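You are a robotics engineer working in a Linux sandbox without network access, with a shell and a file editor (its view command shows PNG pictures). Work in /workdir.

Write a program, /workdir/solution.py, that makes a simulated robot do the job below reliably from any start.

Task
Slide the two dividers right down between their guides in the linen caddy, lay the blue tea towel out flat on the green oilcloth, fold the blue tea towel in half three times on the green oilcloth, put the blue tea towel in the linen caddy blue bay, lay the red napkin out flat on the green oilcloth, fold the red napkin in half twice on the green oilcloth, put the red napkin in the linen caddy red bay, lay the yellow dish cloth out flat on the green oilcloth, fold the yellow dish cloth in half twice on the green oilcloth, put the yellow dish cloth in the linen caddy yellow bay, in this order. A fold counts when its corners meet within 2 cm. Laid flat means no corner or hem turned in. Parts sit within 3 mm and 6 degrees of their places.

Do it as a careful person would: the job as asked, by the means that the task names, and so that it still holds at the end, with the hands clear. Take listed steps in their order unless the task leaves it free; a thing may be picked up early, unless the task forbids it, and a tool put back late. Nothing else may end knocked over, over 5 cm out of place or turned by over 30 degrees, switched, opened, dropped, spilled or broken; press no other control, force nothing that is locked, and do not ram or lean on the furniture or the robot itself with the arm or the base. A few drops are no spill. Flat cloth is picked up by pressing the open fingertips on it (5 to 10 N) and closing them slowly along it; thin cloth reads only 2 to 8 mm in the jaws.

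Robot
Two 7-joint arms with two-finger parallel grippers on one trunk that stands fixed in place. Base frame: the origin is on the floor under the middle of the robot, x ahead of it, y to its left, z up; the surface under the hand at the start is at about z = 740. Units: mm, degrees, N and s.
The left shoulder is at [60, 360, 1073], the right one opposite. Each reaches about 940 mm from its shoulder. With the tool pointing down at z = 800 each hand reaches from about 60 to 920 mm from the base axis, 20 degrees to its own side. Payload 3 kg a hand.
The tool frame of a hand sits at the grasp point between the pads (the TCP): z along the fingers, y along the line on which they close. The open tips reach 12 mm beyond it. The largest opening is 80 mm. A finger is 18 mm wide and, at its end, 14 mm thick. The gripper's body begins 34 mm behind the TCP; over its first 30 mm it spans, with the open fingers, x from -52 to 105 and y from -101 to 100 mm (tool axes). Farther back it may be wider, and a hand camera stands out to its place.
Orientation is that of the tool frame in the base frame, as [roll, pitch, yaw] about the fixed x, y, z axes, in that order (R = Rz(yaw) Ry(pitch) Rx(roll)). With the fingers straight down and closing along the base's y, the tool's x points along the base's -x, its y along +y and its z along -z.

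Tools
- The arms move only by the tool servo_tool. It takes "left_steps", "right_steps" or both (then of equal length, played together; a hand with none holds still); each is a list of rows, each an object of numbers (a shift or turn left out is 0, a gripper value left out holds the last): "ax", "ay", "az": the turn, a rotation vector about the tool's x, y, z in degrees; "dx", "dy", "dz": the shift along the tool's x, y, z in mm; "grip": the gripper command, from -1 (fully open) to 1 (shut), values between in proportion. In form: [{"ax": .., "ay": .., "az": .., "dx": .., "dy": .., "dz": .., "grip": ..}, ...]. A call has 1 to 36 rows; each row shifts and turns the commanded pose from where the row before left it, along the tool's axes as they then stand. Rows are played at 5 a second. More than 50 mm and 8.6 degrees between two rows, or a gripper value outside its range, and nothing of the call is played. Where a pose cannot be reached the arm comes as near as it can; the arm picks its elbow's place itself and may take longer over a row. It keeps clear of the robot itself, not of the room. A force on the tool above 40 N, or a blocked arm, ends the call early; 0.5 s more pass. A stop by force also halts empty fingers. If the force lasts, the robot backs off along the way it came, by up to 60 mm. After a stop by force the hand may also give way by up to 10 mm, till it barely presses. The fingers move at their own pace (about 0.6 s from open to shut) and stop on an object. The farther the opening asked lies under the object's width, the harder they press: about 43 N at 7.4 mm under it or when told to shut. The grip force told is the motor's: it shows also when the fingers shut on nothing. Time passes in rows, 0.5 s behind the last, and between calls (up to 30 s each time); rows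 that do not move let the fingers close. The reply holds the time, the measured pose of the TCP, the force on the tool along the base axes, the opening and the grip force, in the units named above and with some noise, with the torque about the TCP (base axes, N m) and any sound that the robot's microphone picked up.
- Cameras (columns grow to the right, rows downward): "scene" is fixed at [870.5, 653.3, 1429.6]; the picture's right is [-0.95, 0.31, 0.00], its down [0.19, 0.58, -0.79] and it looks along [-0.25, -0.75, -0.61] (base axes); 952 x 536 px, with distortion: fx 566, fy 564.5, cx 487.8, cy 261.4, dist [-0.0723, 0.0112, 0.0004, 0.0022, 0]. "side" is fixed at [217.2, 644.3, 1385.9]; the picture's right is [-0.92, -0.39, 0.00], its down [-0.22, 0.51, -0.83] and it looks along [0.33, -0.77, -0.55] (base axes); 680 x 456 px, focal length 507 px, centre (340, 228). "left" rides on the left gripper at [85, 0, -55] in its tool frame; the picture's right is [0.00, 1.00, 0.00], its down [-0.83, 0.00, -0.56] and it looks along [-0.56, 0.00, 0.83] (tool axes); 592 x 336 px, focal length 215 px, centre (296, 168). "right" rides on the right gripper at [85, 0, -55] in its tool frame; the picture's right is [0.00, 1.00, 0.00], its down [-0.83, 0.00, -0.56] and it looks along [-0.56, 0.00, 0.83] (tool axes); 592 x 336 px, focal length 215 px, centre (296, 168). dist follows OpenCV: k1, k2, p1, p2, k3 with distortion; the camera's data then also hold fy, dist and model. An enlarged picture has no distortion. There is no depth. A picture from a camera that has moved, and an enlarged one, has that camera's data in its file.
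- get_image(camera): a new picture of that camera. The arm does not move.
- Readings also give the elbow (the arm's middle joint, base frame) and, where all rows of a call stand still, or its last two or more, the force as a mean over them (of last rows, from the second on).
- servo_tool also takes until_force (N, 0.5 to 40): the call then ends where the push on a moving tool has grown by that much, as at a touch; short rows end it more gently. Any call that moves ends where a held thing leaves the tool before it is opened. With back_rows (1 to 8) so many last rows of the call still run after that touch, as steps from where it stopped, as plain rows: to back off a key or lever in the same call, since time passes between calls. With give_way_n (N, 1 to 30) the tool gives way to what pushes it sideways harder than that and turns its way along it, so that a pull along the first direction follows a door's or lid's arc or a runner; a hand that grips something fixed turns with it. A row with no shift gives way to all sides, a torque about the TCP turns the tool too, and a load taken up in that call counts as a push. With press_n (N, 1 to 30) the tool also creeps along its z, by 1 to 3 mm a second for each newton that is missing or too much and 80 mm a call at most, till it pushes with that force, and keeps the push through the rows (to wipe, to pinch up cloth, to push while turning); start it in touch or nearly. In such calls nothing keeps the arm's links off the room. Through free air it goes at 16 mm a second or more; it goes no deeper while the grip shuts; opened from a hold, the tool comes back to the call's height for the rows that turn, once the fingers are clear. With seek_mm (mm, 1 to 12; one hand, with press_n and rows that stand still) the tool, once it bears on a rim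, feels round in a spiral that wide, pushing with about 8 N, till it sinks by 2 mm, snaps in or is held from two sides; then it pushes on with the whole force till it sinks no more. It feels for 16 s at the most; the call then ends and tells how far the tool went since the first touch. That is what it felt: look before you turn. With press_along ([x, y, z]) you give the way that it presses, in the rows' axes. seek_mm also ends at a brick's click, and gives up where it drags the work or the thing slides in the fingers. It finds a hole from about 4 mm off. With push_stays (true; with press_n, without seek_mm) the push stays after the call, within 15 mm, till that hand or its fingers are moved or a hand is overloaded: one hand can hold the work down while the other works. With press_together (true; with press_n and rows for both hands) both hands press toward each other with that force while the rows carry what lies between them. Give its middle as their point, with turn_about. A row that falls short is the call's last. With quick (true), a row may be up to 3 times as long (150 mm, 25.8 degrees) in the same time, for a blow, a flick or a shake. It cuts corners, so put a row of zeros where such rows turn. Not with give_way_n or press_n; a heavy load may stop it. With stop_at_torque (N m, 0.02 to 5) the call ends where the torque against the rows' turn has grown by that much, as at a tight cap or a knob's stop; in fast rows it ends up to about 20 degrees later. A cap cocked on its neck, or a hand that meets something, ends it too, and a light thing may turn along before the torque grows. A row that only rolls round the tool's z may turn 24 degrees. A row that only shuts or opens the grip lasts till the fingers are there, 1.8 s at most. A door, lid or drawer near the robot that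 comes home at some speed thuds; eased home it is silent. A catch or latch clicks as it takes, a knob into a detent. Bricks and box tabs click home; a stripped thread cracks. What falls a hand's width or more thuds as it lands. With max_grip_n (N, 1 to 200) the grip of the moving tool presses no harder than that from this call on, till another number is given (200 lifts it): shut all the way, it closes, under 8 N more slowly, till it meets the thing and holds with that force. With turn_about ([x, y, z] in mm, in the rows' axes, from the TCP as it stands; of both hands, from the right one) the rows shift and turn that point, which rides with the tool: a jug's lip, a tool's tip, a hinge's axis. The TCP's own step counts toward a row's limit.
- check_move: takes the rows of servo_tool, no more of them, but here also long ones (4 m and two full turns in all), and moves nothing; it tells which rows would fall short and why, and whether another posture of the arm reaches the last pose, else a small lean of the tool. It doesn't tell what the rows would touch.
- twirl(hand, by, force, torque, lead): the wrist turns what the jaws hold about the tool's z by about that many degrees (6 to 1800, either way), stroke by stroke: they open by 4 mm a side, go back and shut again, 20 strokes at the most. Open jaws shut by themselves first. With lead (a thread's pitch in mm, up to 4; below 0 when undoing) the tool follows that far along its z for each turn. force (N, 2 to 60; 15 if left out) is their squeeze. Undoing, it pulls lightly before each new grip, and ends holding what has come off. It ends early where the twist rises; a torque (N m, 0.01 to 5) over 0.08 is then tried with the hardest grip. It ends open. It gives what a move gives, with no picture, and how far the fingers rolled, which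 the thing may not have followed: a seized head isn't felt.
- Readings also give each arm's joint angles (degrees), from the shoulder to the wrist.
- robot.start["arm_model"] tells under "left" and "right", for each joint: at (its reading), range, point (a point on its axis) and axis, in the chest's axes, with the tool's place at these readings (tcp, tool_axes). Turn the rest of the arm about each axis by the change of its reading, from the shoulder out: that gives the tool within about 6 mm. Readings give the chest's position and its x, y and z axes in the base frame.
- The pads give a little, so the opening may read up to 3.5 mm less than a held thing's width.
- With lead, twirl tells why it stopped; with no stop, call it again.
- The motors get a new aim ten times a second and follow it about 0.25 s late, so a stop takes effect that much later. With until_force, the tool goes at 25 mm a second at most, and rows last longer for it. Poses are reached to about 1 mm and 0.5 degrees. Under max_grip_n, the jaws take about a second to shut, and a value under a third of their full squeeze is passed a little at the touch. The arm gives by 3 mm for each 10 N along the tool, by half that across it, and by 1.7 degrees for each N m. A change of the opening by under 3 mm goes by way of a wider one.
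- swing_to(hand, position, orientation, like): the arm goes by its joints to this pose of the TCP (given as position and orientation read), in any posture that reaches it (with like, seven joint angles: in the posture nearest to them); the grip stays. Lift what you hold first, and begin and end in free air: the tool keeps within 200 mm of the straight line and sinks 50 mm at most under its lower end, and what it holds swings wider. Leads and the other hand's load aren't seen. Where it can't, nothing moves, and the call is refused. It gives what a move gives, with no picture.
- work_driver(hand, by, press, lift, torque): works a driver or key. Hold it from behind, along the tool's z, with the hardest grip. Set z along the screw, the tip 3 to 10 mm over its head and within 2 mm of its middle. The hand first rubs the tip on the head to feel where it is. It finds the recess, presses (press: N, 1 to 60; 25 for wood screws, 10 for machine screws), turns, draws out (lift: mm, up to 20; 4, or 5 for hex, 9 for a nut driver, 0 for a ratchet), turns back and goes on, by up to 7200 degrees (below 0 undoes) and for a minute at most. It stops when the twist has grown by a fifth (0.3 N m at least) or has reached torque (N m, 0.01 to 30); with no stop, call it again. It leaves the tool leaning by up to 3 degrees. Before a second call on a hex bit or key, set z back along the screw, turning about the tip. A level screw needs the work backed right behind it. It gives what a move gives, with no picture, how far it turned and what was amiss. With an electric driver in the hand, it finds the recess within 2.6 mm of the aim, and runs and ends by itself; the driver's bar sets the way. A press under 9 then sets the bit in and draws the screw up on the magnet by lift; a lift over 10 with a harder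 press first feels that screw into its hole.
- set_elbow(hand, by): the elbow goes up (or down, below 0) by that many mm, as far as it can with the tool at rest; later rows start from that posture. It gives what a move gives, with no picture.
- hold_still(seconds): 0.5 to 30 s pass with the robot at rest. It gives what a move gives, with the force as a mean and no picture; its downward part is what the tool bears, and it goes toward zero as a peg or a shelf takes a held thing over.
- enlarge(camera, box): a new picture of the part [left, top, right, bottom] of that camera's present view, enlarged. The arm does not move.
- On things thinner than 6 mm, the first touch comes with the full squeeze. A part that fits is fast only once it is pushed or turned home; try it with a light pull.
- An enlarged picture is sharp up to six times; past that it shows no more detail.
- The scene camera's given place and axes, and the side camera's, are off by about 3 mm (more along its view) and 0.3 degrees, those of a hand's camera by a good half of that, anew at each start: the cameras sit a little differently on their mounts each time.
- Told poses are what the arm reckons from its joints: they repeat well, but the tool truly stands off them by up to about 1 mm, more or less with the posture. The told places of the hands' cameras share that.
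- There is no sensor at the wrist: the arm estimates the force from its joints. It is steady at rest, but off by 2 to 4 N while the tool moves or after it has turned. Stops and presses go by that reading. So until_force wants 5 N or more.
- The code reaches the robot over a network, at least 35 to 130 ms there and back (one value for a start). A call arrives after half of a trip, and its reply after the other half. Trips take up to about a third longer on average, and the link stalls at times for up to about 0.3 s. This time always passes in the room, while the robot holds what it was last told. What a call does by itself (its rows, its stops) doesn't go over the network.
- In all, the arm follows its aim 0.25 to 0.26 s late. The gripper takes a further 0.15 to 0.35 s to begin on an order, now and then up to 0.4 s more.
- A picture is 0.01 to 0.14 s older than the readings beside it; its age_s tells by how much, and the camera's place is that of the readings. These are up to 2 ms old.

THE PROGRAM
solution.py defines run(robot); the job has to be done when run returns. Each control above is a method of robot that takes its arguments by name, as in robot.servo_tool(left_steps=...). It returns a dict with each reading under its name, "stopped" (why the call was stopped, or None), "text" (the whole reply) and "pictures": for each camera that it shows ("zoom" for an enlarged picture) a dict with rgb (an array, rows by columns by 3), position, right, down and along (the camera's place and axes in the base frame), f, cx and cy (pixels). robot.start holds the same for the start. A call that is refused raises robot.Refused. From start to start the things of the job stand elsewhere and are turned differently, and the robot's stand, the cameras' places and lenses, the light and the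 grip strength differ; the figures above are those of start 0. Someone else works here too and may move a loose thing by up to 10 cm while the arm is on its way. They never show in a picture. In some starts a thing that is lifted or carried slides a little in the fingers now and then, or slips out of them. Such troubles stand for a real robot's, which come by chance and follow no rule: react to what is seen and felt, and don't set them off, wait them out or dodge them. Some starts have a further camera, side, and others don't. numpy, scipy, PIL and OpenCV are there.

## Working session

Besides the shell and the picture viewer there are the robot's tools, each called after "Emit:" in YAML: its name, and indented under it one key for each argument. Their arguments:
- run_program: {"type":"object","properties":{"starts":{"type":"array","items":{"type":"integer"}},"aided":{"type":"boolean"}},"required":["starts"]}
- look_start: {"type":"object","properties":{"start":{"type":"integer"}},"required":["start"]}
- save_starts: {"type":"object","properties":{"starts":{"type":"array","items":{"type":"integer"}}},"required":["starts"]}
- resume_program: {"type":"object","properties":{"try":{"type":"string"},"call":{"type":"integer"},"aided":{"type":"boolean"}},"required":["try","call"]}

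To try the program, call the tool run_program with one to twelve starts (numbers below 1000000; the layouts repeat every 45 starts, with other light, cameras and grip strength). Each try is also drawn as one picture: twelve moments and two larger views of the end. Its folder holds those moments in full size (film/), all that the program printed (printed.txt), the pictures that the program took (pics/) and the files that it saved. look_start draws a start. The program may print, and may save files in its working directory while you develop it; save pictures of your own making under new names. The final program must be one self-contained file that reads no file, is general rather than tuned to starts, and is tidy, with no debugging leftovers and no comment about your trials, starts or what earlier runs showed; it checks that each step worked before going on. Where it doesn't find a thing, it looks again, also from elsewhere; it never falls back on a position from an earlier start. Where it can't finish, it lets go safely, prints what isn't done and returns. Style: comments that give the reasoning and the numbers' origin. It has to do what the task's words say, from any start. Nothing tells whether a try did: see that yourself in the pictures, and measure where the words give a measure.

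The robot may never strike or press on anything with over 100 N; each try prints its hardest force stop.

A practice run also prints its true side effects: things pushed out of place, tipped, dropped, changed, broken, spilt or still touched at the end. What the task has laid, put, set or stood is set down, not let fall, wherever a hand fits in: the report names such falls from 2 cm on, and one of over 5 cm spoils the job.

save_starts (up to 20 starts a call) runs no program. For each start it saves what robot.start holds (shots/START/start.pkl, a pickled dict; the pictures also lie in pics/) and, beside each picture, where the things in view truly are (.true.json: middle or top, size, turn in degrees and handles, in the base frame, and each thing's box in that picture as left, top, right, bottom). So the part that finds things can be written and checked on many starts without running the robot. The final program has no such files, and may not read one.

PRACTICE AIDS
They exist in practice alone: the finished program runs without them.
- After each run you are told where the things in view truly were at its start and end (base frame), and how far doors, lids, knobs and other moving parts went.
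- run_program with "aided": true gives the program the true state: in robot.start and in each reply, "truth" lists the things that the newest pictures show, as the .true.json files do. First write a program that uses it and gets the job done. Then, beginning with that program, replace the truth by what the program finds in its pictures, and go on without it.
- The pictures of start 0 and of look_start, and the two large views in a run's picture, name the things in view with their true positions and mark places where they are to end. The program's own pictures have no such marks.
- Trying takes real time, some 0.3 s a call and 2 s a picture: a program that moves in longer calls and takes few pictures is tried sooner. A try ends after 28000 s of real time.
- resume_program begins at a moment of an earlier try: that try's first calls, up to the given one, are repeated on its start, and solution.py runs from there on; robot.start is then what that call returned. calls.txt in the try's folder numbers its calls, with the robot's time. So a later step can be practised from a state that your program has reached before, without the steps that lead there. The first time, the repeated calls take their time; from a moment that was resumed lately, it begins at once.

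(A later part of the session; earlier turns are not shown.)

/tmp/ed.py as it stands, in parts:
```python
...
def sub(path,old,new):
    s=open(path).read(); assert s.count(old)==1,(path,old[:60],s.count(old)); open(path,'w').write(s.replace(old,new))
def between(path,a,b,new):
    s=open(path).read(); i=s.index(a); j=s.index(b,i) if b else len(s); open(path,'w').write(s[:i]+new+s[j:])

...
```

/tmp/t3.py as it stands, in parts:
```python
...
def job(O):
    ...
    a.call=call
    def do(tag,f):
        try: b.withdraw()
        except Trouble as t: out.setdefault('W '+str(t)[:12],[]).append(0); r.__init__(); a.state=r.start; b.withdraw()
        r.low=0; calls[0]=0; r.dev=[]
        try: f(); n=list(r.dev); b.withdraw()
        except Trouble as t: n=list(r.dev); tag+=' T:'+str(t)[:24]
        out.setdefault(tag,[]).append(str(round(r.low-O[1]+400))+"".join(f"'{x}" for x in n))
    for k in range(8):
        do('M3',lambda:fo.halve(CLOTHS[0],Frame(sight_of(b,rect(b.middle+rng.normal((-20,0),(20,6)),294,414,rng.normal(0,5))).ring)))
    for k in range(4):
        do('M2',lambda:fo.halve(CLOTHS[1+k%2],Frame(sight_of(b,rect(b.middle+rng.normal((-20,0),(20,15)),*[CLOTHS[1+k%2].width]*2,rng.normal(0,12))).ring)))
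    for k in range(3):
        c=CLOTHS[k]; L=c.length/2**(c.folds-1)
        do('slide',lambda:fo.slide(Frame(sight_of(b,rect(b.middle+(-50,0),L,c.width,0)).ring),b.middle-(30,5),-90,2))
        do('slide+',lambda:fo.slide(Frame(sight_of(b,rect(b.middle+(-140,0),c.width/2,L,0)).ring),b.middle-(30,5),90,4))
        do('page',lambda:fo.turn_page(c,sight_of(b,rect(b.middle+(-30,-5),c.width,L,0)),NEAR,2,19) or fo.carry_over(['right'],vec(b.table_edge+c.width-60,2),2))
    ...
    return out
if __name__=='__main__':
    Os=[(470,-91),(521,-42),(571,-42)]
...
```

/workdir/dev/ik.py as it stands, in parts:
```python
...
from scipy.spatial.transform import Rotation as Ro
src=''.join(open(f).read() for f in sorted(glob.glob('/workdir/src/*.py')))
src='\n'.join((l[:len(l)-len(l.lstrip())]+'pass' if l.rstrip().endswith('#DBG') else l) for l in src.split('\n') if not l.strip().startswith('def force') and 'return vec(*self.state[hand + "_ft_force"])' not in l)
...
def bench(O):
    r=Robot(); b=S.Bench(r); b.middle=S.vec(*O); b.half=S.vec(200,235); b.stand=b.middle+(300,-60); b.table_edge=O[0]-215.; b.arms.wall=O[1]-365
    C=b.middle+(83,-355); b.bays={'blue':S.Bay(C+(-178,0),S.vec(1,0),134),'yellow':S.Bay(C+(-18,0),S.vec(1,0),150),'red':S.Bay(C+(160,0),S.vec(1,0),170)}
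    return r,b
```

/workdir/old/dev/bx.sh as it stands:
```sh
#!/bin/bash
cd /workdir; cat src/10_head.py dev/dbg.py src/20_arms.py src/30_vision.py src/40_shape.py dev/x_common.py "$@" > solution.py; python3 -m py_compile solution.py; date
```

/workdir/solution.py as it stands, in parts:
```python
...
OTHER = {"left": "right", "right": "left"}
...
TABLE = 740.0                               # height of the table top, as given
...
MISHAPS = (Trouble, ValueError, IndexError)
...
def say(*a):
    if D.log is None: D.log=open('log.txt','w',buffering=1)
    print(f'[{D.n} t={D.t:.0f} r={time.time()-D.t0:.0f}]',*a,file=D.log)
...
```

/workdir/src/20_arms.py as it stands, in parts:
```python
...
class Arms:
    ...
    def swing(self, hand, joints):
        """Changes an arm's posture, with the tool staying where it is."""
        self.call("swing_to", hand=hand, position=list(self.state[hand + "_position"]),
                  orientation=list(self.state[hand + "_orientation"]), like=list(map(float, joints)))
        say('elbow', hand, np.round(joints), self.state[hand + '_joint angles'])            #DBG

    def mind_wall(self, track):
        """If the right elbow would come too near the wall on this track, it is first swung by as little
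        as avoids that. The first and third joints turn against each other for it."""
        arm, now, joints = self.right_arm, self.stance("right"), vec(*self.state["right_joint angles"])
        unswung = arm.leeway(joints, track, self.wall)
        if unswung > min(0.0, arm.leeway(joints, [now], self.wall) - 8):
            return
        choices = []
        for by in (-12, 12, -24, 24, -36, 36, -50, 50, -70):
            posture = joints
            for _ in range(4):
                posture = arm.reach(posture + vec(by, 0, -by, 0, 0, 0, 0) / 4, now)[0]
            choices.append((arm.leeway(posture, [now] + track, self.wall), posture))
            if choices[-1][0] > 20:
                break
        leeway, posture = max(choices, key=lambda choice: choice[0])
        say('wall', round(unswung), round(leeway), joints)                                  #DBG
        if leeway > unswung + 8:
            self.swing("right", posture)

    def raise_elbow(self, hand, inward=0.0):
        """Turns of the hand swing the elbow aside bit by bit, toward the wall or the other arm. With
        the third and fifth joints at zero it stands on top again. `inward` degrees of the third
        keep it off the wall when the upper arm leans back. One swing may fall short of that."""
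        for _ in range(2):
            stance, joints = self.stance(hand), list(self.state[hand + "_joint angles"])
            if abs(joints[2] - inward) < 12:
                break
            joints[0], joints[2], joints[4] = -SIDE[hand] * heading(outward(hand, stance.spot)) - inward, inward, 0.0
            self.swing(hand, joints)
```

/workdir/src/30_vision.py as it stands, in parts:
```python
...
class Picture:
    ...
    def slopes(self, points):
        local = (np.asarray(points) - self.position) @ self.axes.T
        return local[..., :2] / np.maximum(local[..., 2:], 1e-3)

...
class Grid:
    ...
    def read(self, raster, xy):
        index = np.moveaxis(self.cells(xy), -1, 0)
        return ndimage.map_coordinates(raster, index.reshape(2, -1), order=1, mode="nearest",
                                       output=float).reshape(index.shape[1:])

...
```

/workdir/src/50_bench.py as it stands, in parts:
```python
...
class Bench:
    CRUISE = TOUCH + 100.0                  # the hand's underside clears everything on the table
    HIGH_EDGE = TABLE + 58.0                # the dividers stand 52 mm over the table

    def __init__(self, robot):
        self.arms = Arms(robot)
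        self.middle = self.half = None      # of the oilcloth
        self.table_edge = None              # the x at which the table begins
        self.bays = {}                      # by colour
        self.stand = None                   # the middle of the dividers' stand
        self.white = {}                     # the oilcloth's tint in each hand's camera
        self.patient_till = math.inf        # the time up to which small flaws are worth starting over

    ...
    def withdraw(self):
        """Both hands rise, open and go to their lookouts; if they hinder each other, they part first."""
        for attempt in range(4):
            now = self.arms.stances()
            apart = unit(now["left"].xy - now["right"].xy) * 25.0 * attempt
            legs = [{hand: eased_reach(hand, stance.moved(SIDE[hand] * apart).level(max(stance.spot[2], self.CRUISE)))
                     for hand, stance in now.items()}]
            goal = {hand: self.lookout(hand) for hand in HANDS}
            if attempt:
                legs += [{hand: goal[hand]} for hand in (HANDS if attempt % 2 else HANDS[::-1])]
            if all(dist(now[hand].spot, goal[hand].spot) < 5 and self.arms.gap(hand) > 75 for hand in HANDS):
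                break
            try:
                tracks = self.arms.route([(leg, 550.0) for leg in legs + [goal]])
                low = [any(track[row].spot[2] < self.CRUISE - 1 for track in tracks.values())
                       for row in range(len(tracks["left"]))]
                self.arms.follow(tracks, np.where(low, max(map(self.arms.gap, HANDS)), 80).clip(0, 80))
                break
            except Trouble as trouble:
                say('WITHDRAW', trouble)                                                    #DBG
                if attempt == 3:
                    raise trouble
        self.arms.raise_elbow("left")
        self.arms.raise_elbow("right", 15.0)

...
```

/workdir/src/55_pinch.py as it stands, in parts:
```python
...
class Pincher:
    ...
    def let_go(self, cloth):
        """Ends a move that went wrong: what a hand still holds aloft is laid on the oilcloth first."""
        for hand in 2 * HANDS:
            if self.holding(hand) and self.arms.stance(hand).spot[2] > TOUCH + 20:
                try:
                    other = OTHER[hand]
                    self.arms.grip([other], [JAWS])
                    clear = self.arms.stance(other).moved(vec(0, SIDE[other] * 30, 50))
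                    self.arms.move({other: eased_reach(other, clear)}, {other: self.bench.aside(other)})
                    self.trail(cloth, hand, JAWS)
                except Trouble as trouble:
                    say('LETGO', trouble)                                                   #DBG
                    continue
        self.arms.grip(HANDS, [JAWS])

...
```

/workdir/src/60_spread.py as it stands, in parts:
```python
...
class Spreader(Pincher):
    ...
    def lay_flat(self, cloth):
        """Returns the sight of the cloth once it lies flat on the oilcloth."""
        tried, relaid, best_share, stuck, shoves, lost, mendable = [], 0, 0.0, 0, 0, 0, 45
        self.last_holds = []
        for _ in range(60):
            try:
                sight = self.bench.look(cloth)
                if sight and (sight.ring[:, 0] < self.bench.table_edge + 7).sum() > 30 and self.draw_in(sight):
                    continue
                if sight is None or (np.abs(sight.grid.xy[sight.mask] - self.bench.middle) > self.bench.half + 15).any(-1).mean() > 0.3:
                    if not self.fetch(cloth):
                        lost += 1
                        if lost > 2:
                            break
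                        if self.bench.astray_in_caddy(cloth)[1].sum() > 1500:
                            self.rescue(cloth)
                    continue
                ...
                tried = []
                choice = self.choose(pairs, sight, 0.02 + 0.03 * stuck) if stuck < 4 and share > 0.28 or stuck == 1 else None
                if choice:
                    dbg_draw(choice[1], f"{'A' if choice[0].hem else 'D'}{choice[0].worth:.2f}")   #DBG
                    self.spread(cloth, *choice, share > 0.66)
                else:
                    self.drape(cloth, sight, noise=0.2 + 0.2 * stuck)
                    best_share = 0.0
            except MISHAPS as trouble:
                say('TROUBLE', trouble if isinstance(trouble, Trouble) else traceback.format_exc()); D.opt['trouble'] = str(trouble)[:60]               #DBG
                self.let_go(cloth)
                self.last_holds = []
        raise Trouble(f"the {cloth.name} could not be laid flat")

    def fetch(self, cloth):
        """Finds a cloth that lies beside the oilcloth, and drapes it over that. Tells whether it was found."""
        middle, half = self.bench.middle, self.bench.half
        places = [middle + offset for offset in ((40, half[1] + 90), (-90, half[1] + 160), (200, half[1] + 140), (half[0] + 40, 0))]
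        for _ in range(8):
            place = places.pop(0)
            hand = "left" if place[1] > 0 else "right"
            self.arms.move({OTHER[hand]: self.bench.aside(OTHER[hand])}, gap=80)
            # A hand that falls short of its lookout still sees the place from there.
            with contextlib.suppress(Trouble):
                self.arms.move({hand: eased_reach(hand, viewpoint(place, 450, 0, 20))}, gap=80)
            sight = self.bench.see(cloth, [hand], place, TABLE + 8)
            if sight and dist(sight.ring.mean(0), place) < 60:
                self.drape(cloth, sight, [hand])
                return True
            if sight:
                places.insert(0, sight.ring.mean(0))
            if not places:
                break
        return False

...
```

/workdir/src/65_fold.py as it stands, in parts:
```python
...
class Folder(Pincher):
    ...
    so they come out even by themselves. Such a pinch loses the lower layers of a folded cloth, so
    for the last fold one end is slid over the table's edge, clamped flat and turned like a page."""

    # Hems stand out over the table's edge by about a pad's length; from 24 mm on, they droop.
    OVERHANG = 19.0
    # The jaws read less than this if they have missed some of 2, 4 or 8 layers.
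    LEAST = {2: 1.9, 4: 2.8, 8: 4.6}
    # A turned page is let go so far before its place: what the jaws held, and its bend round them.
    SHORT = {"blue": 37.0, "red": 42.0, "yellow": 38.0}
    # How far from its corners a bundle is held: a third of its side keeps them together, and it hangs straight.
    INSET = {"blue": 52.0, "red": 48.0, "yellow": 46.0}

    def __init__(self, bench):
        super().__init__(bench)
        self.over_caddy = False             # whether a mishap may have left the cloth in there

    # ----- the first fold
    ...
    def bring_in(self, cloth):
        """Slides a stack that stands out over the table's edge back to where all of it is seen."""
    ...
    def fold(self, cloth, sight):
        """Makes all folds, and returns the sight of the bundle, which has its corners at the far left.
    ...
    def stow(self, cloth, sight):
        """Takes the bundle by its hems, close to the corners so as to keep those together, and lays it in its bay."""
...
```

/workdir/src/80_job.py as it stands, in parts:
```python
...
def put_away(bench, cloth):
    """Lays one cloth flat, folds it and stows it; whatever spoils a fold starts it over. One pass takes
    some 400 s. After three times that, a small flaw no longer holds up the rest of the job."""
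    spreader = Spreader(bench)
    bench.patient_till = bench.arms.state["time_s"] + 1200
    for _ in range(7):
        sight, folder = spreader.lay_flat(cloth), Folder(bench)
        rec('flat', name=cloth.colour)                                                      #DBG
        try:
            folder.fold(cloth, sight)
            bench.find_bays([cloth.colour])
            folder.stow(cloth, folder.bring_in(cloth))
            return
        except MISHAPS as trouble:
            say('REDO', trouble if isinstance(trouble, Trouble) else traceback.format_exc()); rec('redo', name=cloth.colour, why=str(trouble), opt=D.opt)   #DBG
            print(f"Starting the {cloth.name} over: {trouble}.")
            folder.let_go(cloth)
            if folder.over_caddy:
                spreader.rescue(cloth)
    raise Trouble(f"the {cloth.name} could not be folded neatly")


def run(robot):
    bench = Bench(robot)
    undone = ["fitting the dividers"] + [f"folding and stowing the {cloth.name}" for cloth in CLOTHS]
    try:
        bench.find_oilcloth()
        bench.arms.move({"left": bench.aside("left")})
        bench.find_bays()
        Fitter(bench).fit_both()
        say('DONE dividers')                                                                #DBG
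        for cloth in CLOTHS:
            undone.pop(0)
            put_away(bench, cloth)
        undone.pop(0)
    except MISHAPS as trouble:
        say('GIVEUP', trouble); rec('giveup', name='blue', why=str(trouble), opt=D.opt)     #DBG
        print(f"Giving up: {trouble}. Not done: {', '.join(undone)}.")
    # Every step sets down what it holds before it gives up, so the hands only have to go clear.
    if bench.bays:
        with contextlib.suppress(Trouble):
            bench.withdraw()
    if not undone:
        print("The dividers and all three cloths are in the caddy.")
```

```bash
cd /workdir; sed -n 1,86p src/30_vision.py; cat src/40_shape.py; cat dev/undef.py
```

```text
# ---------------------------------------------------------------------------------------------
# Pictures, and plans of the table made from them
# ---------------------------------------------------------------------------------------------

BLACK = np.float32([24, 22, 28])            # the cameras' raised black level, taken off before ratios


class Picture:
    """One picture with its camera; maps between pixels and the base frame."""

    def __init__(self, data, on_hand=True):
        self.rgb = data.get("rgb")
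        self.position = np.asarray(data["position"], float)
        self.axes = np.array([data["right"], data["down"], data["along"]], float)
        self.focal = vec(data["f"], data.get("fy", data["f"]))
        self.centre = vec(data["cx"], data["cy"])
        self.distortion = data.get("dist")
        self.on_hand = on_hand

    def slopes(self, points):
        local = (np.asarray(points) - self.position) @ self.axes.T
        return local[..., :2] / np.maximum(local[..., 2:], 1e-3)

    def pixels(self, points):
        slopes = self.slopes(points)
        if self.distortion is not None:
            k1, k2, p1, p2, k3 = self.distortion
            x, y = np.moveaxis(np.clip(slopes, -1.5, 1.5), -1, 0)
            r = x * x + y * y
            gain = 1 + r * (k1 + r * (k2 + r * k3))
            slopes = np.stack([x * gain + 2 * p1 * x * y + p2 * (r + 2 * x * x),
                               y * gain + 2 * p2 * x * y + p1 * (r + 2 * y * y)], -1)
        return slopes * self.focal + self.centre

    def on_level(self, pixels, z):
        """The places at that height which these pixels of an undistorted picture show."""
        rays = np.c_[(pixels - self.centre) / self.focal, np.ones(len(pixels))] @ self.axes
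        return self.position[:2] + rays[:, :2] * (z - self.position[2]) / np.minimum(rays[:, 2:], -0.05)

    def silhouette(self, corners):
        """The pixels that a convex body with these corners covers."""
        outline = cv2.convexHull(np.int32(np.clip(self.pixels(corners) - 0.5, -1e4, 1e4) * 16))
        return cv2.fillConvexPoly(np.zeros(self.rgb.shape[:2], np.uint8), outline, 1, shift=4) > 0

    def sample(self, points):
        """The colours at a 2-D array of points, and which of them are in view."""
        spots = np.clip(self.pixels(points) - 0.5, -1e4, 1e4).astype(np.float32)
        height, width = self.rgb.shape[:2]
        seen = (spots >= 1).all(-1) & (spots <= (width - 2, height - 2)).all(-1)
        if self.on_hand:
            # The open fingers stand in the lower part of a hand's picture, on both sides.
            across, below = np.moveaxis(self.slopes(points), -1, 0)
            seen &= (below < 0.25) | (np.abs(across) < 0.33)
        colours = cv2.remap(self.rgb.astype(np.float32), spots, None, cv2.INTER_LINEAR,
                            borderMode=cv2.BORDER_REPLICATE)
        return colours, seen


def block(middle, half, yaw=0.0, pitch=0.0, roll=0.0):
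    """The corners of a box."""
    corners = np.array(list(itertools.product((-1, 1), repeat=3))) * half
    return middle + Rotation.from_euler("ZYX", (yaw, pitch, roll), degrees=True).apply(corners)


def hand_camera(stance):
    """The camera of a hand that stands so, by its given seat, without a picture."""
    right, down, along = np.array([[0, 1, 0], [-0.829, 0, -0.559], [-0.559, 0, 0.829]]) @ stance.axes.T
    return Picture(dict(position=stance.carry(CAMERA_SEAT), right=right, down=down, along=along,
                        f=215.0, cx=296.0, cy=168.0))


def viewpoint(xy, height, yaw=0.0, pitch=23.0):
    """The stance that puts a hand's camera so high over a place. At a pitch of 23 degrees the
    picture's part that is free of the fingers reaches equally far ahead and behind."""
    stance = Stance(at(xy, TABLE + height), yaw, -pitch * toward(yaw))
    return stance.moved(-stance.axes @ CAMERA_SEAT)


class Grid:
    """A raster over the table: rows run along x, columns along y."""

    def __init__(self, centre, half, cell=1.0):
        self.cell = cell
        self.origin = np.asarray(centre[:2], float) - half
        self.shape = tuple(int(round(2 * h / cell)) + 1 for h in half)
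# ---------------------------------------------------------------------------------------------
# What the outline of a cloth tells
# ---------------------------------------------------------------------------------------------

# ways: the directions of its two edges, away from it; runs: how far each stays straight;
# blunt: how far the outline stays behind the point where those edges would meet.
Vertex = namedtuple("Vertex", "xy angle ways runs blunt index")


def evenly(ring):
    """A closed outline, lightly smoothed, with a point at every millimetre."""
    ring = ndimage.gaussian_filter1d(ring, 1.2, axis=0, mode="wrap")
    ring = np.vstack([ring, ring[:1]])
    way = np.r_[0, np.cumsum(np.linalg.norm(np.diff(ring, axis=0), axis=1))]
    steps = np.arange(0, way[-1], 1.0)
    return np.stack([np.interp(steps, way, ring[:, 0]), np.interp(steps, way, ring[:, 1])], -1)


def line_through(points):
    """The middle of the points and their direction, from the first toward the last."""
    middle = points.mean(0)
    way = np.linalg.svd(points - middle, full_matrices=False)[2][0]
    return middle, way * np.sign(way @ (points[-1] - points[0]) + 1e-9)


def straight_run(points):
    """How many of the points keep close to their chord; a hem waves by 2 to 3 mm."""
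    for count in range(16, len(points), 4):
        chord = unit(points[count] - points[0])
        if np.abs((points[:count] - points[0]) @ left_of(chord)).max() > 2.5 + 0.012 * count:
            return count - 4
    return len(points)


def vertices_of(ring):
    """The convex corners of an anticlockwise outline."""
    ahead, behind = np.roll(ring, -16, 0) - ring, ring - np.roll(ring, 16, 0)
    turn = wrap(np.degrees(np.arctan2(*ahead.T[::-1]) - np.arctan2(*behind.T[::-1])))
    found = []
    for index in np.flatnonzero((turn > 28) & (turn == ndimage.maximum_filter1d(turn, 33, mode="wrap"))):
        lines, runs = [], []
        for sense in (1, -1):
            points = ring[(index + sense * np.arange(6, min(520, len(ring) // 2))) % len(ring)]
            run = straight_run(points)
            lines.append(line_through(points[:int(np.clip(run - 6, 12, 70))]))
            runs.append(run + 3)
        (p, u), (q, v) = lines
        angle = math.degrees(math.acos(np.clip(u @ v, -1, 1)))
        meet = p + u * ((q - p) @ left_of(v)) / (u @ left_of(v)) if 25 < angle < 165 else ring[index]
        blunt = np.linalg.norm(ring[np.arange(index - 12, index + 13) % len(ring)] - meet, axis=1).min()
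        found.append(Vertex(meet if blunt < 6 else ring[index], angle, (u, v), runs, blunt, index))
    return found


def inward(vertex):
    """The bisector, into the cloth; the first edge runs anticlockwise, with the cloth on its left."""
    return toward(heading(vertex.ways[0]) + vertex.angle / 2)


def squareness(vertex):
    """From 0 to 1: how much this looks like one of the cloth's own corners, lying free."""
    return float(np.clip(1.6 - abs(vertex.angle - 90) / 9, 0, 1) * np.clip(2.0 - vertex.blunt / 4, 0, 1)
                 * np.clip((min(vertex.runs) - 12) / 36, 0, 1))


# A place to pinch: a point of the outline, the way from it into the cloth, by how many degrees
# the jaws may close off that way, how far in the outer finger's face is set, and their opening.
Hold = namedtuple("Hold", "xy inward slack tail jaws")
JAWS = 44.0                                 # a narrower pinch misses, a wider one leaves a longer crease
TAIL = 12.0                                 # nearly all of the outer finger's tip is on the cloth
# Two places to spread a cloth by; hem: the length of the side whose ends they are, if they are.
Pair = namedtuple("Pair", "worth holds hem")


def tip_hold(vertex):
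    return Hold(vertex.xy, inward(vertex), 60, TAIL, JAWS)


def hem_hold(ring, vertex, edge, way, along=13.0):
    """Across an edge that leaves a vertex by `way`; a whole finger's width lies on the cloth."""
    point = ring[np.linalg.norm(ring - vertex.xy - way * along, axis=1).argmin()]
    return Hold(point, left_of(way) * (1, -1)[edge], 20, TAIL, JAWS)


def pairs_of(ring, vertices, cloth, last_holds):
    """The pairs worth trying. Hung from two neighbouring corners, a cloth falls open. Hung from a
    corner and any other point, it lies folded once, along a line through that corner, and one of
    that corner's hems then shows in full in the outline, with a right angle at its other end.
    So the best bet is a straight edge as long as a side that ends in a right angle. The edge
    between the last holds is a fold, and what trailed farthest behind them is a corner."""
    behind = {v.index: 0.0 for v in vertices}
    if len(last_holds) == 2:
        depths = [abs((v.xy - last_holds[0]) @ left_of(unit(last_holds[1] - last_holds[0]))) for v in vertices]
        behind = {v.index: depth / max(max(depths), 100.0) for v, depth in zip(vertices, depths)}
    pairs = []
    for u, v in itertools.permutations(vertices, 2):
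        length, way = dist(u.xy, v.xy), unit(v.xy - u.xy)
        if length < 170:
            continue
        stretch = ring[np.arange(u.index + 30, u.index + max((v.index - u.index) % len(ring) - 30, 31)) % len(ring)]
        straight = np.clip(2.0 - np.abs((stretch - u.xy) @ left_of(way)).max() / (8 + 0.03 * length), 0, 1)
        side = cloth.width if length < 1.05 * cloth.width else cloth.length
        square = sorted([squareness(u) * (u.ways[0] @ way > 0.95), squareness(v) * (v.ways[1] @ way < -0.95)])
        trailing = max(behind[u.index], behind[v.index])
        stale = len(last_holds) == 2 and trailing < 0.3
        if straight > 0 and length < 1.05 * side and not stale:
            whole = length > 0.84 * side
            sure = min(1.0, 0.2 + 0.55 * square[1] + 0.15 * square[0] + 0.4 * trailing ** 2) * straight
            gain = (1.0 if whole else 0.85 * length / side) * (1.0 if side == cloth.length else 0.8)
            holds = [hem_hold(ring, end, edge, sense * way) if end.angle > 72 and whole else tip_hold(end)
                     for edge, (end, sense) in enumerate(((u, 1), (v, -1)))]
            pairs.append(Pair(0.3 + 0.7 * sure * gain, holds, side if whole else None))
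        if u.index < v.index:
            # Held by opposite corners, a square lies doubled with no corner free to take.
            doubles = cloth.length == cloth.width and length > 1.25 * cloth.width
            worth = 0.2 + 0.08 * (squareness(u) + squareness(v)) + 0.2 * length / cloth.length + 0.1 * trailing
            pairs.append(Pair(worth - 0.2 * doubles - 0.3 * stale, [tip_hold(u), tip_hold(v)], None))
    for u, v in itertools.permutations(vertices, 2):
        for edge in (0, 1):
            if squareness(u) > 0.4 and u.runs[edge] > 85 and dist(u.xy, v.xy) > 1.15 * cloth.width:
                pairs.append(Pair(0.48 + 0.05 * squareness(v), [hem_hold(ring, u, edge, u.ways[edge], 70), tip_hold(v)], None))
    return pairs


FAR, LEFT, NEAR, RIGHT = range(4)


class Frame:
    """The four straight sides that an outline would have without its dents. Corner k lies
    between the sides k - 1 and k; side 0 is the far one, then come left, near and right."""

    def __init__(self, ring):
        centre, size, angle = cv2.minAreaRect(ring.astype(np.float32))
        self.ring = ring
        self.normals, self.offsets = [], []
        for side in range(4):
            normal = toward(wrap(angle, 0, 90) + 90 * side)
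            depth, along = ((ring - centre) @ np.array([normal, left_of(normal)]).T).T
            chosen = (depth > 0.5 * depth.max()) & (np.abs(along) < 0.8 * along.max())
            slope, offset = 0.0, depth.max()
            for slack in (12, 6, 3, 3):
                if chosen.sum() > 12:
                    slope, offset = np.polyfit(along[chosen], depth[chosen], 1)
                chosen &= depth > offset + slope * along - slack
            self.normals.append(unit(normal - slope * left_of(normal)))
            self.offsets.append(self.normals[-1] @ (centre + offset * normal))
        self.corners = np.array([np.linalg.solve([self.normals[k - 1], self.normals[k]],
                                                 [self.offsets[k - 1], self.offsets[k]]) for k in range(4)])
        self.centre = self.corners.mean(0)
        self.lengths = np.linalg.norm(np.roll(self.corners, -1, 0) - self.corners, axis=1)

    def missing(self, points):
        """How far the outline stays inside these points of the frame."""
        contour = self.ring.astype(np.float32)
        return np.array([max(0.0, -cv2.pointPolygonTest(contour, tuple(map(float, p)), True)) for p in points])

    def along(self, side, shares):
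        first, second = self.corners[side], self.corners[(side + 1) % 4]
        return first + np.outer(shares, second - first)

    def dent(self, side):
        """The deepest dent in a side, away from its corners, and where it is."""
        points = self.along(side, np.linspace(0.15, 0.85, 15))
        depths = self.missing(points)
        return depths.max(), points[depths.argmax()]

    @property
    def skew(self):
        return abs(dist(*self.corners[::2]) - dist(*self.corners[1::2]))


import ast,sys,builtins,symtable
src=open(sys.argv[1] if len(sys.argv)>1 else 'solution.py').read()
top=symtable.symtable(src,'s','exec'); known={s.get_name() for s in top.get_symbols() if s.is_assigned() or s.is_imported() or s.is_namespace()}|set(dir(builtins))
used=set()
def walk(t):
    for s in t.get_symbols():
        if s.is_global() and s.is_referenced():
            used.add(s.get_name())
            if s.get_name() not in known: print('undefined',s.get_name(),'in',t.get_name())
        if t.get_type()=='function' and s.is_local() and not s.is_referenced() and not s.is_parameter() and s.get_name()!='_' and not any(s.get_name() in [x.get_name() for x in c.get_symbols()] for c in t.get_children()): print('unused local',s.get_name(),'in',t.get_name())
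    for c in t.get_children(): walk(c)
walk(top)
tree=ast.parse(src); attrs={n.attr for n in ast.walk(tree) if isinstance(n,ast.Attribute)}
defs={n.name for c in ast.walk(tree) if isinstance(c,ast.ClassDef) for n in c.body if isinstance(n,ast.FunctionDef)}
print('unused methods',sorted(d for d in defs-attrs if not d.startswith('__')))
print('unused globals',sorted(s.get_name() for s in top.get_symbols() if (s.is_assigned() or s.is_imported()) and s.get_name() not in used and not s.is_referenced()))
stores={n.attr for n in ast.walk(tree) if isinstance(n,ast.Attribute) and isinstance(n.ctx,ast.Store)}|{t.id for c in ast.walk(tree) if isinstance(c,ast.ClassDef) for n in c.body if isinstance(n,ast.Assign) for t in ast.walk(n) if isinstance(t,ast.Name)}
own={n.attr for n in ast.walk(tree) if isinstance(n,ast.Attribute) and (getattr(n.value,'id',None) in('self','bench','arms','spreader','folder') or getattr(n.value,'attr',None) in('bench','arms'))}
print('unknown attrs',sorted(own-defs-stores))
```

```bash
cd /workdir; cat dev/an75.py; python3 dev/an75.py 076 | cut -c1-250; python3 dev/an75.py 074 | grep -v " b " | cut -c1-250
```

```text
import json,sys,glob,numpy as np
rows=[]
for d in sorted(glob.glob(f'runs/{sys.argv[1]}_start*')):
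    for l in open(d+'/rec.jsonl'):
        r=json.loads(l); o=r.get('opt',{})
        if r['kind']!='fold' or r['layers']==1 or 'turned' not in o: continue
        e=o['edge']; s=np.array(o['slid']); a=np.array(r['after']); sh=np.array(o['shut']); la=np.array(o['laid'])
        idx=sorted(range(4),key=lambda i:(s[i,0]>e+60,sh[i,2] if s[i,0]<e+60 else s[i,2])); base=a[idx[2:],:2].mean(0); f=lambda v:'(%3.0f,%3.0f)'%tuple(v[:2])
        rows.append((r['name'][0],f"{d[14:]:>4} {r['name'][0]} ov{o['over']} as{o['aside']} sh{o['short']} lag {s[idx[2:],1].mean()-s[idx[:2],1].mean():3.0f} reachy {o['reach'][1]:3.0f} over {e-s[idx[:2],0].mean():3.0f} laid {f(la[idx[0],:2]-base)}{f(la[idx[1],:2]-base)} end {f(a[idx[0],:2]-base)}{f(a[idx[1],:2]-base)} z{a[idx[0],2]-740:3.0f} base {f(a[idx[3]]-a[idx[2]])} e{r['errs'][-1]:3d} L{np.round(r['l1']).astype(int).tolist()}"))
for _,t in sorted(rows,key=lambda r:r[0]): print(t)
 103 b ov19.0 as2 sh37.0 lag   8 reachy   9 over  13 laid (-27,  0)(-24,  2) end ( -2, -3)( -1, -3) z 36 base (  2, -4) e  5 L[100, 177, 103, 157]
 103 b ov19.0 as2 sh37.0 lag   6 reachy   8 over  13 laid (-32,  6)(-30,  8) end ( -9,  0)(  1,  0) z 39 base ( -8, -1) e 13 L[104, 167, 102, 148]
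 108 b ov19.0 as2 sh37.0 lag  14 reachy   8 over  15 laid (-46,-10)(-25, -6) end (  5,  2)(  9, -4) z 25 base ( -4, -1) e 11 L[107, 166, 106, 148]
 108 b ov19.0 as2 sh37.0 lag   8 reachy   7 over  11 laid (-40, -5)(-25, -2) end (-13, -8)( -4, -4) z 40 base (  2,  0) e 16 L[102, 166, 107, 154]
 109 b ov19.0 as2 sh37.0 lag   6 reachy   7 over  14 laid (-36, -2)(-38, -4) end ( -2, -3)( -4, -3) z 35 base (  7,  0) e  8 L[102, 167, 105, 150]
 109 b ov19.0 as2 sh37.0 lag   4 reachy   6 over  11 laid (-34, -2)(-31, -4) end (  3, -2)(  5, -5) z 32 base (  2,  0) e  8 L[102, 173, 105, 152]
 109 b ov19.0 as2 sh37.0 lag   6 reachy   4 over  13 laid (-45, -6)(-51, -5) end ( -8, -4)(-11,  1) z 28 base ( -2, -2) e 12 L[105, 163, 103, 149]
 117 b ov19.0 as2 sh37.0 lag   8 reachy   6 over  14 laid (-29, -2)(-26, -2) end (  2,  2)(  7,  1) z 18 base ( -2,  0) e  8 L[104, 167, 105, 143]
 117 b ov19.0 as2 sh37.0 lag   4 reachy   4 over  14 laid (-24,  0)(-20,  2) end (  3,  4)(  8,  2) z 29 base ( 12,  5) e 15 L[102, 159, 105, 135]
 119 b ov19.0 as2 sh37.0 lag   6 reachy   8 over  13 laid (-43, -2)(-42, -0) end ( -7,  4)(  7,  4) z 28 base ( -4,  1) e 14 L[108, 166, 106, 151]
  91 b ov19.0 as2 sh37.0 lag  15 reachy   9 over   5 laid (-26,-12)(-22, -2) end (  2,-12)( 18, -2) z 26 base (  3, -3) e 20 L[102, 176, 104, 147]
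  93 b ov19.0 as2 sh37.0 lag   6 reachy   6 over  11 laid (-30, -2)(-30,  0) end ( -6, -6)(  4,-12) z 36 base ( -5, -1) e 13 L[102, 169, 103, 151]
  93 b ov19.0 as2 sh37.0 lag   7 reachy   4 over  12 laid (-30, -4)(-27, -5) end (  0,  2)( 12,  0) z 19 base ( -6,  0) e 15 L[102, 170, 100, 142]
  94 b ov19.0 as2 sh37.0 lag  12 reachy   8 over  16 laid (-31, -7)(-27, -4) end ( -2,  1)( -1, -1) z 14 base (  2,  0) e  3 L[108, 165, 107, 142]
  95 b ov19.0 as2 sh37.0 lag   8 reachy   7 over  12 laid (-31, -2)(-28, -5) end (  2, -2)(  2, -8) z 34 base (  0,  0) e  8 L[103, 172, 108, 152]
  97 b ov19.0 as2 sh37.0 lag   5 reachy   6 over  13 laid (-39, -7)(-35, -6) end ( -4,  0)( 12, -2) z 28 base (-10,  2) e 17 L[104, 167, 104, 143]
  97 b ov19.0 as2 sh37.0 lag  10 reachy   7 over  14 laid (-44, -6)(-42, -5) end ( -8, -3)( -0, -5) z 17 base ( -3,  2) e 10 L[104, 162, 100, 149]
  99 b ov19.0 as2 sh37.0 lag   2 reachy   3 over  10 laid (-52,-16)(-50,-11) end (-10,  5)(  4,  1) z 29 base ( -5,  0) e 14 L[103, 165, 103, 148]
  99 b ov19.0 as2 sh37.0 lag   3 reachy   6 over   8 laid (-42,  0)(-40,  1) end (-13,  9)(  6,  8) z 33 base ( -6,  0) e 19 L[102, 170, 102, 151]
 108 r ov19.0 as2 sh42.0 lag  -0 reachy   5 over  15 laid (-42, -0)(-36,  4) end (-10,  8)(-11, 12) z 23 base ( -4,  7) e 21 L[149, 135, 149, 131]
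 119 r ov19.0 as2 sh42.0 lag  16 reachy  13 over  18 laid (-36,  3)(-26, -3) end (-12,  8)( -0,  1) z 10 base ( -5, -2) e 17 L[151, 146, 145, 145]
  94 r ov19.0 as2 sh42.0 lag   6 reachy   8 over  19 laid (-34,  4)(-14, -1) end ( -4,  5)(  8,  6) z  4 base (  1,  2) e 13 L[149, 155, 150, 135]
  94 y ov19.0 as2 sh38.0 lag   4 reachy   2 over  16 laid (-34, -8)(-18, -2) end ( -4, -0)(  4,  2) z  9 base (  3, -1) e  8 L[128, 131, 132, 128]
 108 r ov18 as6 sh44 lag  -2 reachy 294 over  11 laid (-24,  2)(-20, -6) end (-10,  8)( -4,  4) z 15 base (  1, -5) e 16 L[150, 146, 149, 151]
 117 r ov20 as3 sh44 lag   3 reachy 293 over  12 laid (-34, -4)(-28, -8) end ( -8, -2)( -2, -2) z  5 base ( -3,  1) e  9 L[146, 145, 146, 146]
  90 r ov18 as3 sh44 lag   1 reachy 294 over  12 laid (-36, -2)(-28,  0) end (-16, -6)(  6,  4) z 19 base ( -7, -3) e 23 L[145, 146, 146, 144]
  93 r ov20 as3 sh44 lag  -2 reachy 296 over  16 laid (-43,  2)(-36,  2) end ( -6,  8)( -2,  6) z 12 base (  4, -1) e 12 L[151, 149, 145, 149]
  94 r ov18 as3 sh44 lag   2 reachy 292 over  16 laid (-39, -3)(-33, -8) end ( -6, -1)(  4, -4) z  9 base (  2, -2) e 10 L[149, 147, 149, 144]
  95 r ov20 as3 sh44 lag   4 reachy 294 over  14 laid (-50, -4)(-41,  2) end (-13,  4)( -3,  4) z 15 base (  0,  1) e 14 L[149, 145, 150, 147]
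  95 r ov18 as6 sh44 lag   5 reachy 296 over  13 laid (-33,-16)(-15,-16) end (  4, -4)( 16, -2) z 21 base (  2,  1) e 17 L[147, 159, 153, 129]
  97 r ov20 as6 sh44 lag   2 reachy 294 over  12 laid (-42, -2)(-34, -4) end (-14,  2)(-10, -2) z  8 base (  1, -1) e 15 L[147, 149, 148, 146]
 108 y ov20 as6 sh44 lag  -0 reachy 258 over  17 laid (-36,  5)(-34,  1) end (-16, 12)( -4,  7) z  6 base (  1,  0) e 21 L[137, 135, 128, 128]
 108 y ov18 as6 sh44 lag   9 reachy 260 over  13 laid (-42,-11)(-26,-10) end (-10, -2)( -2, -4) z  8 base (  1,  2) e 11 L[130, 132, 132, 132]
 117 y ov18 as3 sh44 lag  -2 reachy 255 over   9 laid (-44, -0)(-34,  0) end (-16,  6)(-10,  6) z  9 base (  1, -1) e 18 L[131, 130, 127, 128]
 117 y ov20 as3 sh44 lag  -1 reachy 258 over  14 laid (-38, -2)(-28, -2) end ( -6,  3)( -2,  1) z  6 base (  3,  0) e  8 L[131, 130, 130, 130]
  90 y ov20 as3 sh44 lag   0 reachy 258 over   9 laid (-34, -2)(-22,-12) end (-18,  4)( -6, -6) z 14 base ( -1,  1) e 19 L[129, 130, 128, 128]
  93 y ov18 as3 sh44 lag   4 reachy 255 over   8 laid (-40,-18)(-41,-14) end (-13,-14)( -5,-10) z 17 base (  0, -2) e 20 L[127, 132, 127, 131]
  94 y ov18 as6 sh44 lag  18 reachy 257 over  12 laid (-36,-18)(-34,-20) end (-10,-12)( -2,-14) z 12 base (  3,  3) e 17 L[133, 127, 132, 132]
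  94 y ov18 as3 sh44 lag   4 reachy 259 over  12 laid (-36, -6)(-22, -9) end ( -6,  0)( -0, -4) z 10 base ( -1,  0) e  7 L[129, 125, 131, 126]
  95 y ov18 as6 sh44 lag  -4 reachy 255 over  14 laid (-34,  4)(-22,  6) end (-10, 10)(  4,  8) z  7 base ( -1, -1) e 15 L[138, 132, 128, 129]
  95 y ov18 as6 sh44 lag   3 reachy 257 over  12 laid (-30, -2)(-26, -7) end (-12,  4)( -2,  1) z  8 base ( -1,  0) e 13 L[132, 130, 132, 127]
  97 y ov20 as6 sh44 lag   1 reachy 256 over  13 laid (-42,  0)(-34,  2) end (-16,  8)( -6,  6) z 11 base ( -3, -1) e 19 L[134, 132, 128, 128]
  97 y ov18 as3 sh44 lag   1 reachy 257 over   7 laid (-56,  3)(-54,  0) end (-20,  6)(-16, -1) z 18 base (  1,  0) e 21 L[131, 131, 129, 129]
```

```bash
cd /workdir; cat > src/00_doc.txt <<'E'
"""Fits the linen caddy's two dividers, then lays out, folds and stows the three cloths.

Everything is found with the two hand cameras, and each step is checked before the next begins:
  Fitter    takes the dividers from their stand and slides them down between their guides;
  Spreader  trails, hangs and strokes a cloth till its outline is the whole rectangle;
  Folder    folds it, and lays the bundle in the bay that has its colour.
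A cloth that slips, or whose fold comes out askew, is laid out again. Lengths are in mm and angles
in degrees, in the base frame; "near" is toward the robot.
"""
E
python3 - <<'E'
exec(open('/tmp/ed.py').read().split("between('src/20")[0])
sub('src/65_fold.py','"red": 42.0','"red": 39.0')
sub('src/52_caddy.py','''                except Trouble as trouble:
                    say('FIT', trouble)                                                     #DBG
''','''                except MISHAPS as trouble:
                    print(f"Trying the divider again: {trouble}.")
''')
sub('src/50_bench.py','''            except Trouble as trouble:
                say('WITHDRAW', trouble)                                                    #DBG
                if attempt == 3:
                    raise trouble
''','''            except Trouble:
                if attempt == 3:
                    raise
''')
sub('src/55_pinch.py','''                try:
                    other = OTHER[hand]
''','''                with contextlib.suppress(Trouble):
                    other = OTHER[hand]
''')
sub('src/55_pinch.py','''                except Trouble as trouble:
                    say('LETGO', trouble)                                                   #DBG
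                    continue
''','')
sub('src/60_spread.py','''            except Trouble as trouble:
                say('RESCUE', trouble)                                                      #DBG
''','''            except Trouble:
''')
sub('src/60_spread.py','''                self.let_go(cloth)
                self.last_holds = []
''','''                print(f"Laying the {cloth.name} out anew: {trouble}.")
                self.let_go(cloth)
                self.last_holds = []
''')
sub('src/60_spread.py','''        for _ in range(60):
            try:
''','''        for _ in range(60):
            if self.arms.state["time_s"] > self.bench.GIVE_UP:
                break
            try:
''')
sub('src/50_bench.py','''    HIGH_EDGE = TABLE + 58.0                # the dividers stand 52 mm over the table
''','''    HIGH_EDGE = TABLE + 58.0                # the dividers stand 52 mm over the table
    GIVE_UP = 2200.0                        # seconds; about twice what the job takes with no mishap
''')
sub('src/80_job.py','''        try:
            folder.fold(cloth, sight)
''','''        print(f"The {cloth.name} lies flat.")
        try:
            folder.fold(cloth, sight)
            print(f"The {cloth.name} is folded.")
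''')
sub('src/80_job.py','''            folder.stow(cloth, folder.bring_in(cloth))
''','''            folder.stow(cloth, folder.bring_in(cloth))
            print(f"The {cloth.name} is in its bay.")
''')
sub('src/80_job.py','''        say('DONE dividers')                                                                #DBG
''','''        print("Both dividers are in.")
''')
sub('src/80_job.py','''    if not undone:
        print("The dividers and all three cloths are in the caddy.")
''','')
sub('src/80_job.py','''        undone.pop(0)
    except''','''    except''')
sub('src/20_arms.py','''        """Turns of the hand swing the elbow aside bit by bit, toward the wall or the other arm. With
        the third and fifth joints at zero it stands on top again. `inward` degrees of the third
        keep it off the wall when the upper arm leans back. One swing may fall short of that."""''','''        """Turns of the hand swing the elbow aside bit by bit, toward the wall or the other arm. With
        the third and fifth joints at zero it stands on top again. `inward` degrees of the third
        keep it off the wall when the upper arm leans back. One swing may not get it there."""''')
sub('src/30_vision.py','''    """One picture with its camera; maps between pixels and the base frame."""

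    def __init__(self, data, on_hand=True):''','''    """One picture from a hand's camera; maps between pixels and the base frame."""

    def __init__(self, data):''')
sub('src/30_vision.py','''        self.on_hand = on_hand
''','')
sub('src/30_vision.py','''        if self.on_hand:
            # The open fingers stand in the lower part of a hand's picture, on both sides.
            across, below = np.moveaxis(self.slopes(points), -1, 0)
            seen &= (below < 0.25) | (np.abs(across) < 0.33)
''','''        # The open fingers stand in the lower part of the picture, on both sides.
        across, below = np.moveaxis(self.slopes(points), -1, 0)
        seen &= (below < 0.25) | (np.abs(across) < 0.33)
''')
E
cat > dev/final.py <<'E'
import glob,re,py_compile
parts=[open('/workdir/src/00_doc.txt').read()]
for f in sorted(glob.glob('/workdir/src/*.py')):
    t=''.join(l for l in open(f) if not l.rstrip().endswith('#DBG')).strip('\n')+'\n'
    parts.append(t)
t=parts[0]+'\n'+'\n\n'.join(parts[1:])
t=re.sub(r'\n{3,}(?=    )','\n\n',t); t=re.sub(r'\n{4,}','\n\n\n',t); t=re.sub(r'[ ]+\n','\n',t)
open('/workdir/solution.py','w').write(t); py_compile.compile('/workdir/solution.py',doraise=True)
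for n,l in enumerate(t.split('\n'),1):
    if re.search(r'\bD\.|\bsay\(|\brec\(|dbg|\bown\(|snap\(|traceback|DBG|prof\(|closeup|shot\(|open\(',l): print('LEFT',n,l)
print(len(t.split('\n')),'lines; longest',max(map(len,t.split('\n'))))
E
python3 dev/final.py; python3 dev/undef.py; grep -n "on_hand\|Picture(" solution.py; sed -n '/^def put_away/,$p' solution.py
```

```text
2396 lines; longest 144
unused local size in __init__
unused local contour in missing
unused local beside in find_bays
unused local size in find_bays
unused local way in slots
unused local apart in withdraw
unused local across in plate_scores
unused local beyond in spare
unused local way in facing
unused local now in bear_down
unused local stopped in bear_down
unused local aim in bear_down
unused local now in work_jaws
unused local shifts in work_jaws
unused local now in trail
unused local line in wheeled
unused local middle in wheeled
unused local inside in drape
unused local twist in hanging_yaws
unused local least in hanging_yaws
unused local aloft in workable
unused local share in workable
unused local stations in drag
unused local stances in touching
unused local way in brush
unused local ways in mend
unused local held in mend
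unused local middle in fetch
unused local depth in slide
unused local sweep in carry_over
unused local arc in turning
unused local pitch in turning
unused methods []
unused globals ['run']
unknown attrs []
459:    return Picture(dict(position=stance.carry(CAMERA_SEAT), right=right, down=down, along=along,
793:            return Picture(self.arms.call("get_image", camera=hand)["pictures"][hand])
797:        return Picture(reply["pictures"]["zoom"])
def put_away(bench, cloth):
    """Lays one cloth flat, folds it and stows it; whatever spoils a fold starts it over. One pass takes
    some 400 s. After three times that, a small flaw no longer holds up the rest of the job."""
    spreader = Spreader(bench)
    bench.patient_till = bench.arms.state["time_s"] + 1200
    for _ in range(7):
        sight, folder = spreader.lay_flat(cloth), Folder(bench)
        print(f"The {cloth.name} lies flat.")
        try:
            folder.fold(cloth, sight)
            print(f"The {cloth.name} is folded.")
            bench.find_bays([cloth.colour])
            folder.stow(cloth, folder.bring_in(cloth))
            print(f"The {cloth.name} is in its bay.")
            return
        except MISHAPS as trouble:
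            print(f"Starting the {cloth.name} over: {trouble}.")
            folder.let_go(cloth)
            if folder.over_caddy:
                spreader.rescue(cloth)
    raise Trouble(f"the {cloth.name} could not be folded neatly")


def run(robot):
    bench = Bench(robot)
    undone = ["fitting the dividers"] + [f"folding and stowing the {cloth.name}" for cloth in CLOTHS]
    try:
        bench.find_oilcloth()
        bench.arms.move({"left": bench.aside("left")})
        bench.find_bays()
        Fitter(bench).fit_both()
        print("Both dividers are in.")
        for cloth in CLOTHS:
            undone.pop(0)
            put_away(bench, cloth)
    except MISHAPS as trouble:
        print(f"Giving up: {trouble}. Not done: {', '.join(undone)}.")
    # Every step sets down what it holds before it gives up, so the hands only have to go clear.
    if bench.bays:
        with contextlib.suppress(Trouble):
            bench.withdraw()
```

```bash
cd /workdir; python3 - <<'E'
exec(open('/tmp/ed.py').read().split("between('src/20")[0])
sub('src/20_arms.py','''            self.swing("right", posture)
''','''            with contextlib.suppress(Trouble):
                self.swing("right", posture)
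''')
E
python3 dev/final.py; cp solution.py old/final_A.py; cat > /tmp/t7.py <<'E'
import sys; sys.argv=['',3]; exec(open('/tmp/t3.py').read().split("if __name__")[0].replace('range(8)','range(1)').replace('range(4)','range(1)')); print(job((470,-91)))
E
OMP_NUM_THREADS=1 python3 /tmp/t7.py
```

```text
2397 lines; longest 144
{'M3': ['39'], 'M2': ['139'], 'slide': ['141', '141', '141'], 'slide+': ['100', '100', '100'], 'page': ['144', '144', '144'], 'bay': ['137', '113', '135'], 'stow': ['69', '119', '89'], 'rot': ['105'], 'wipe': ['136'], 'drape': ['132', '131'], 'spread': ['132']}
```

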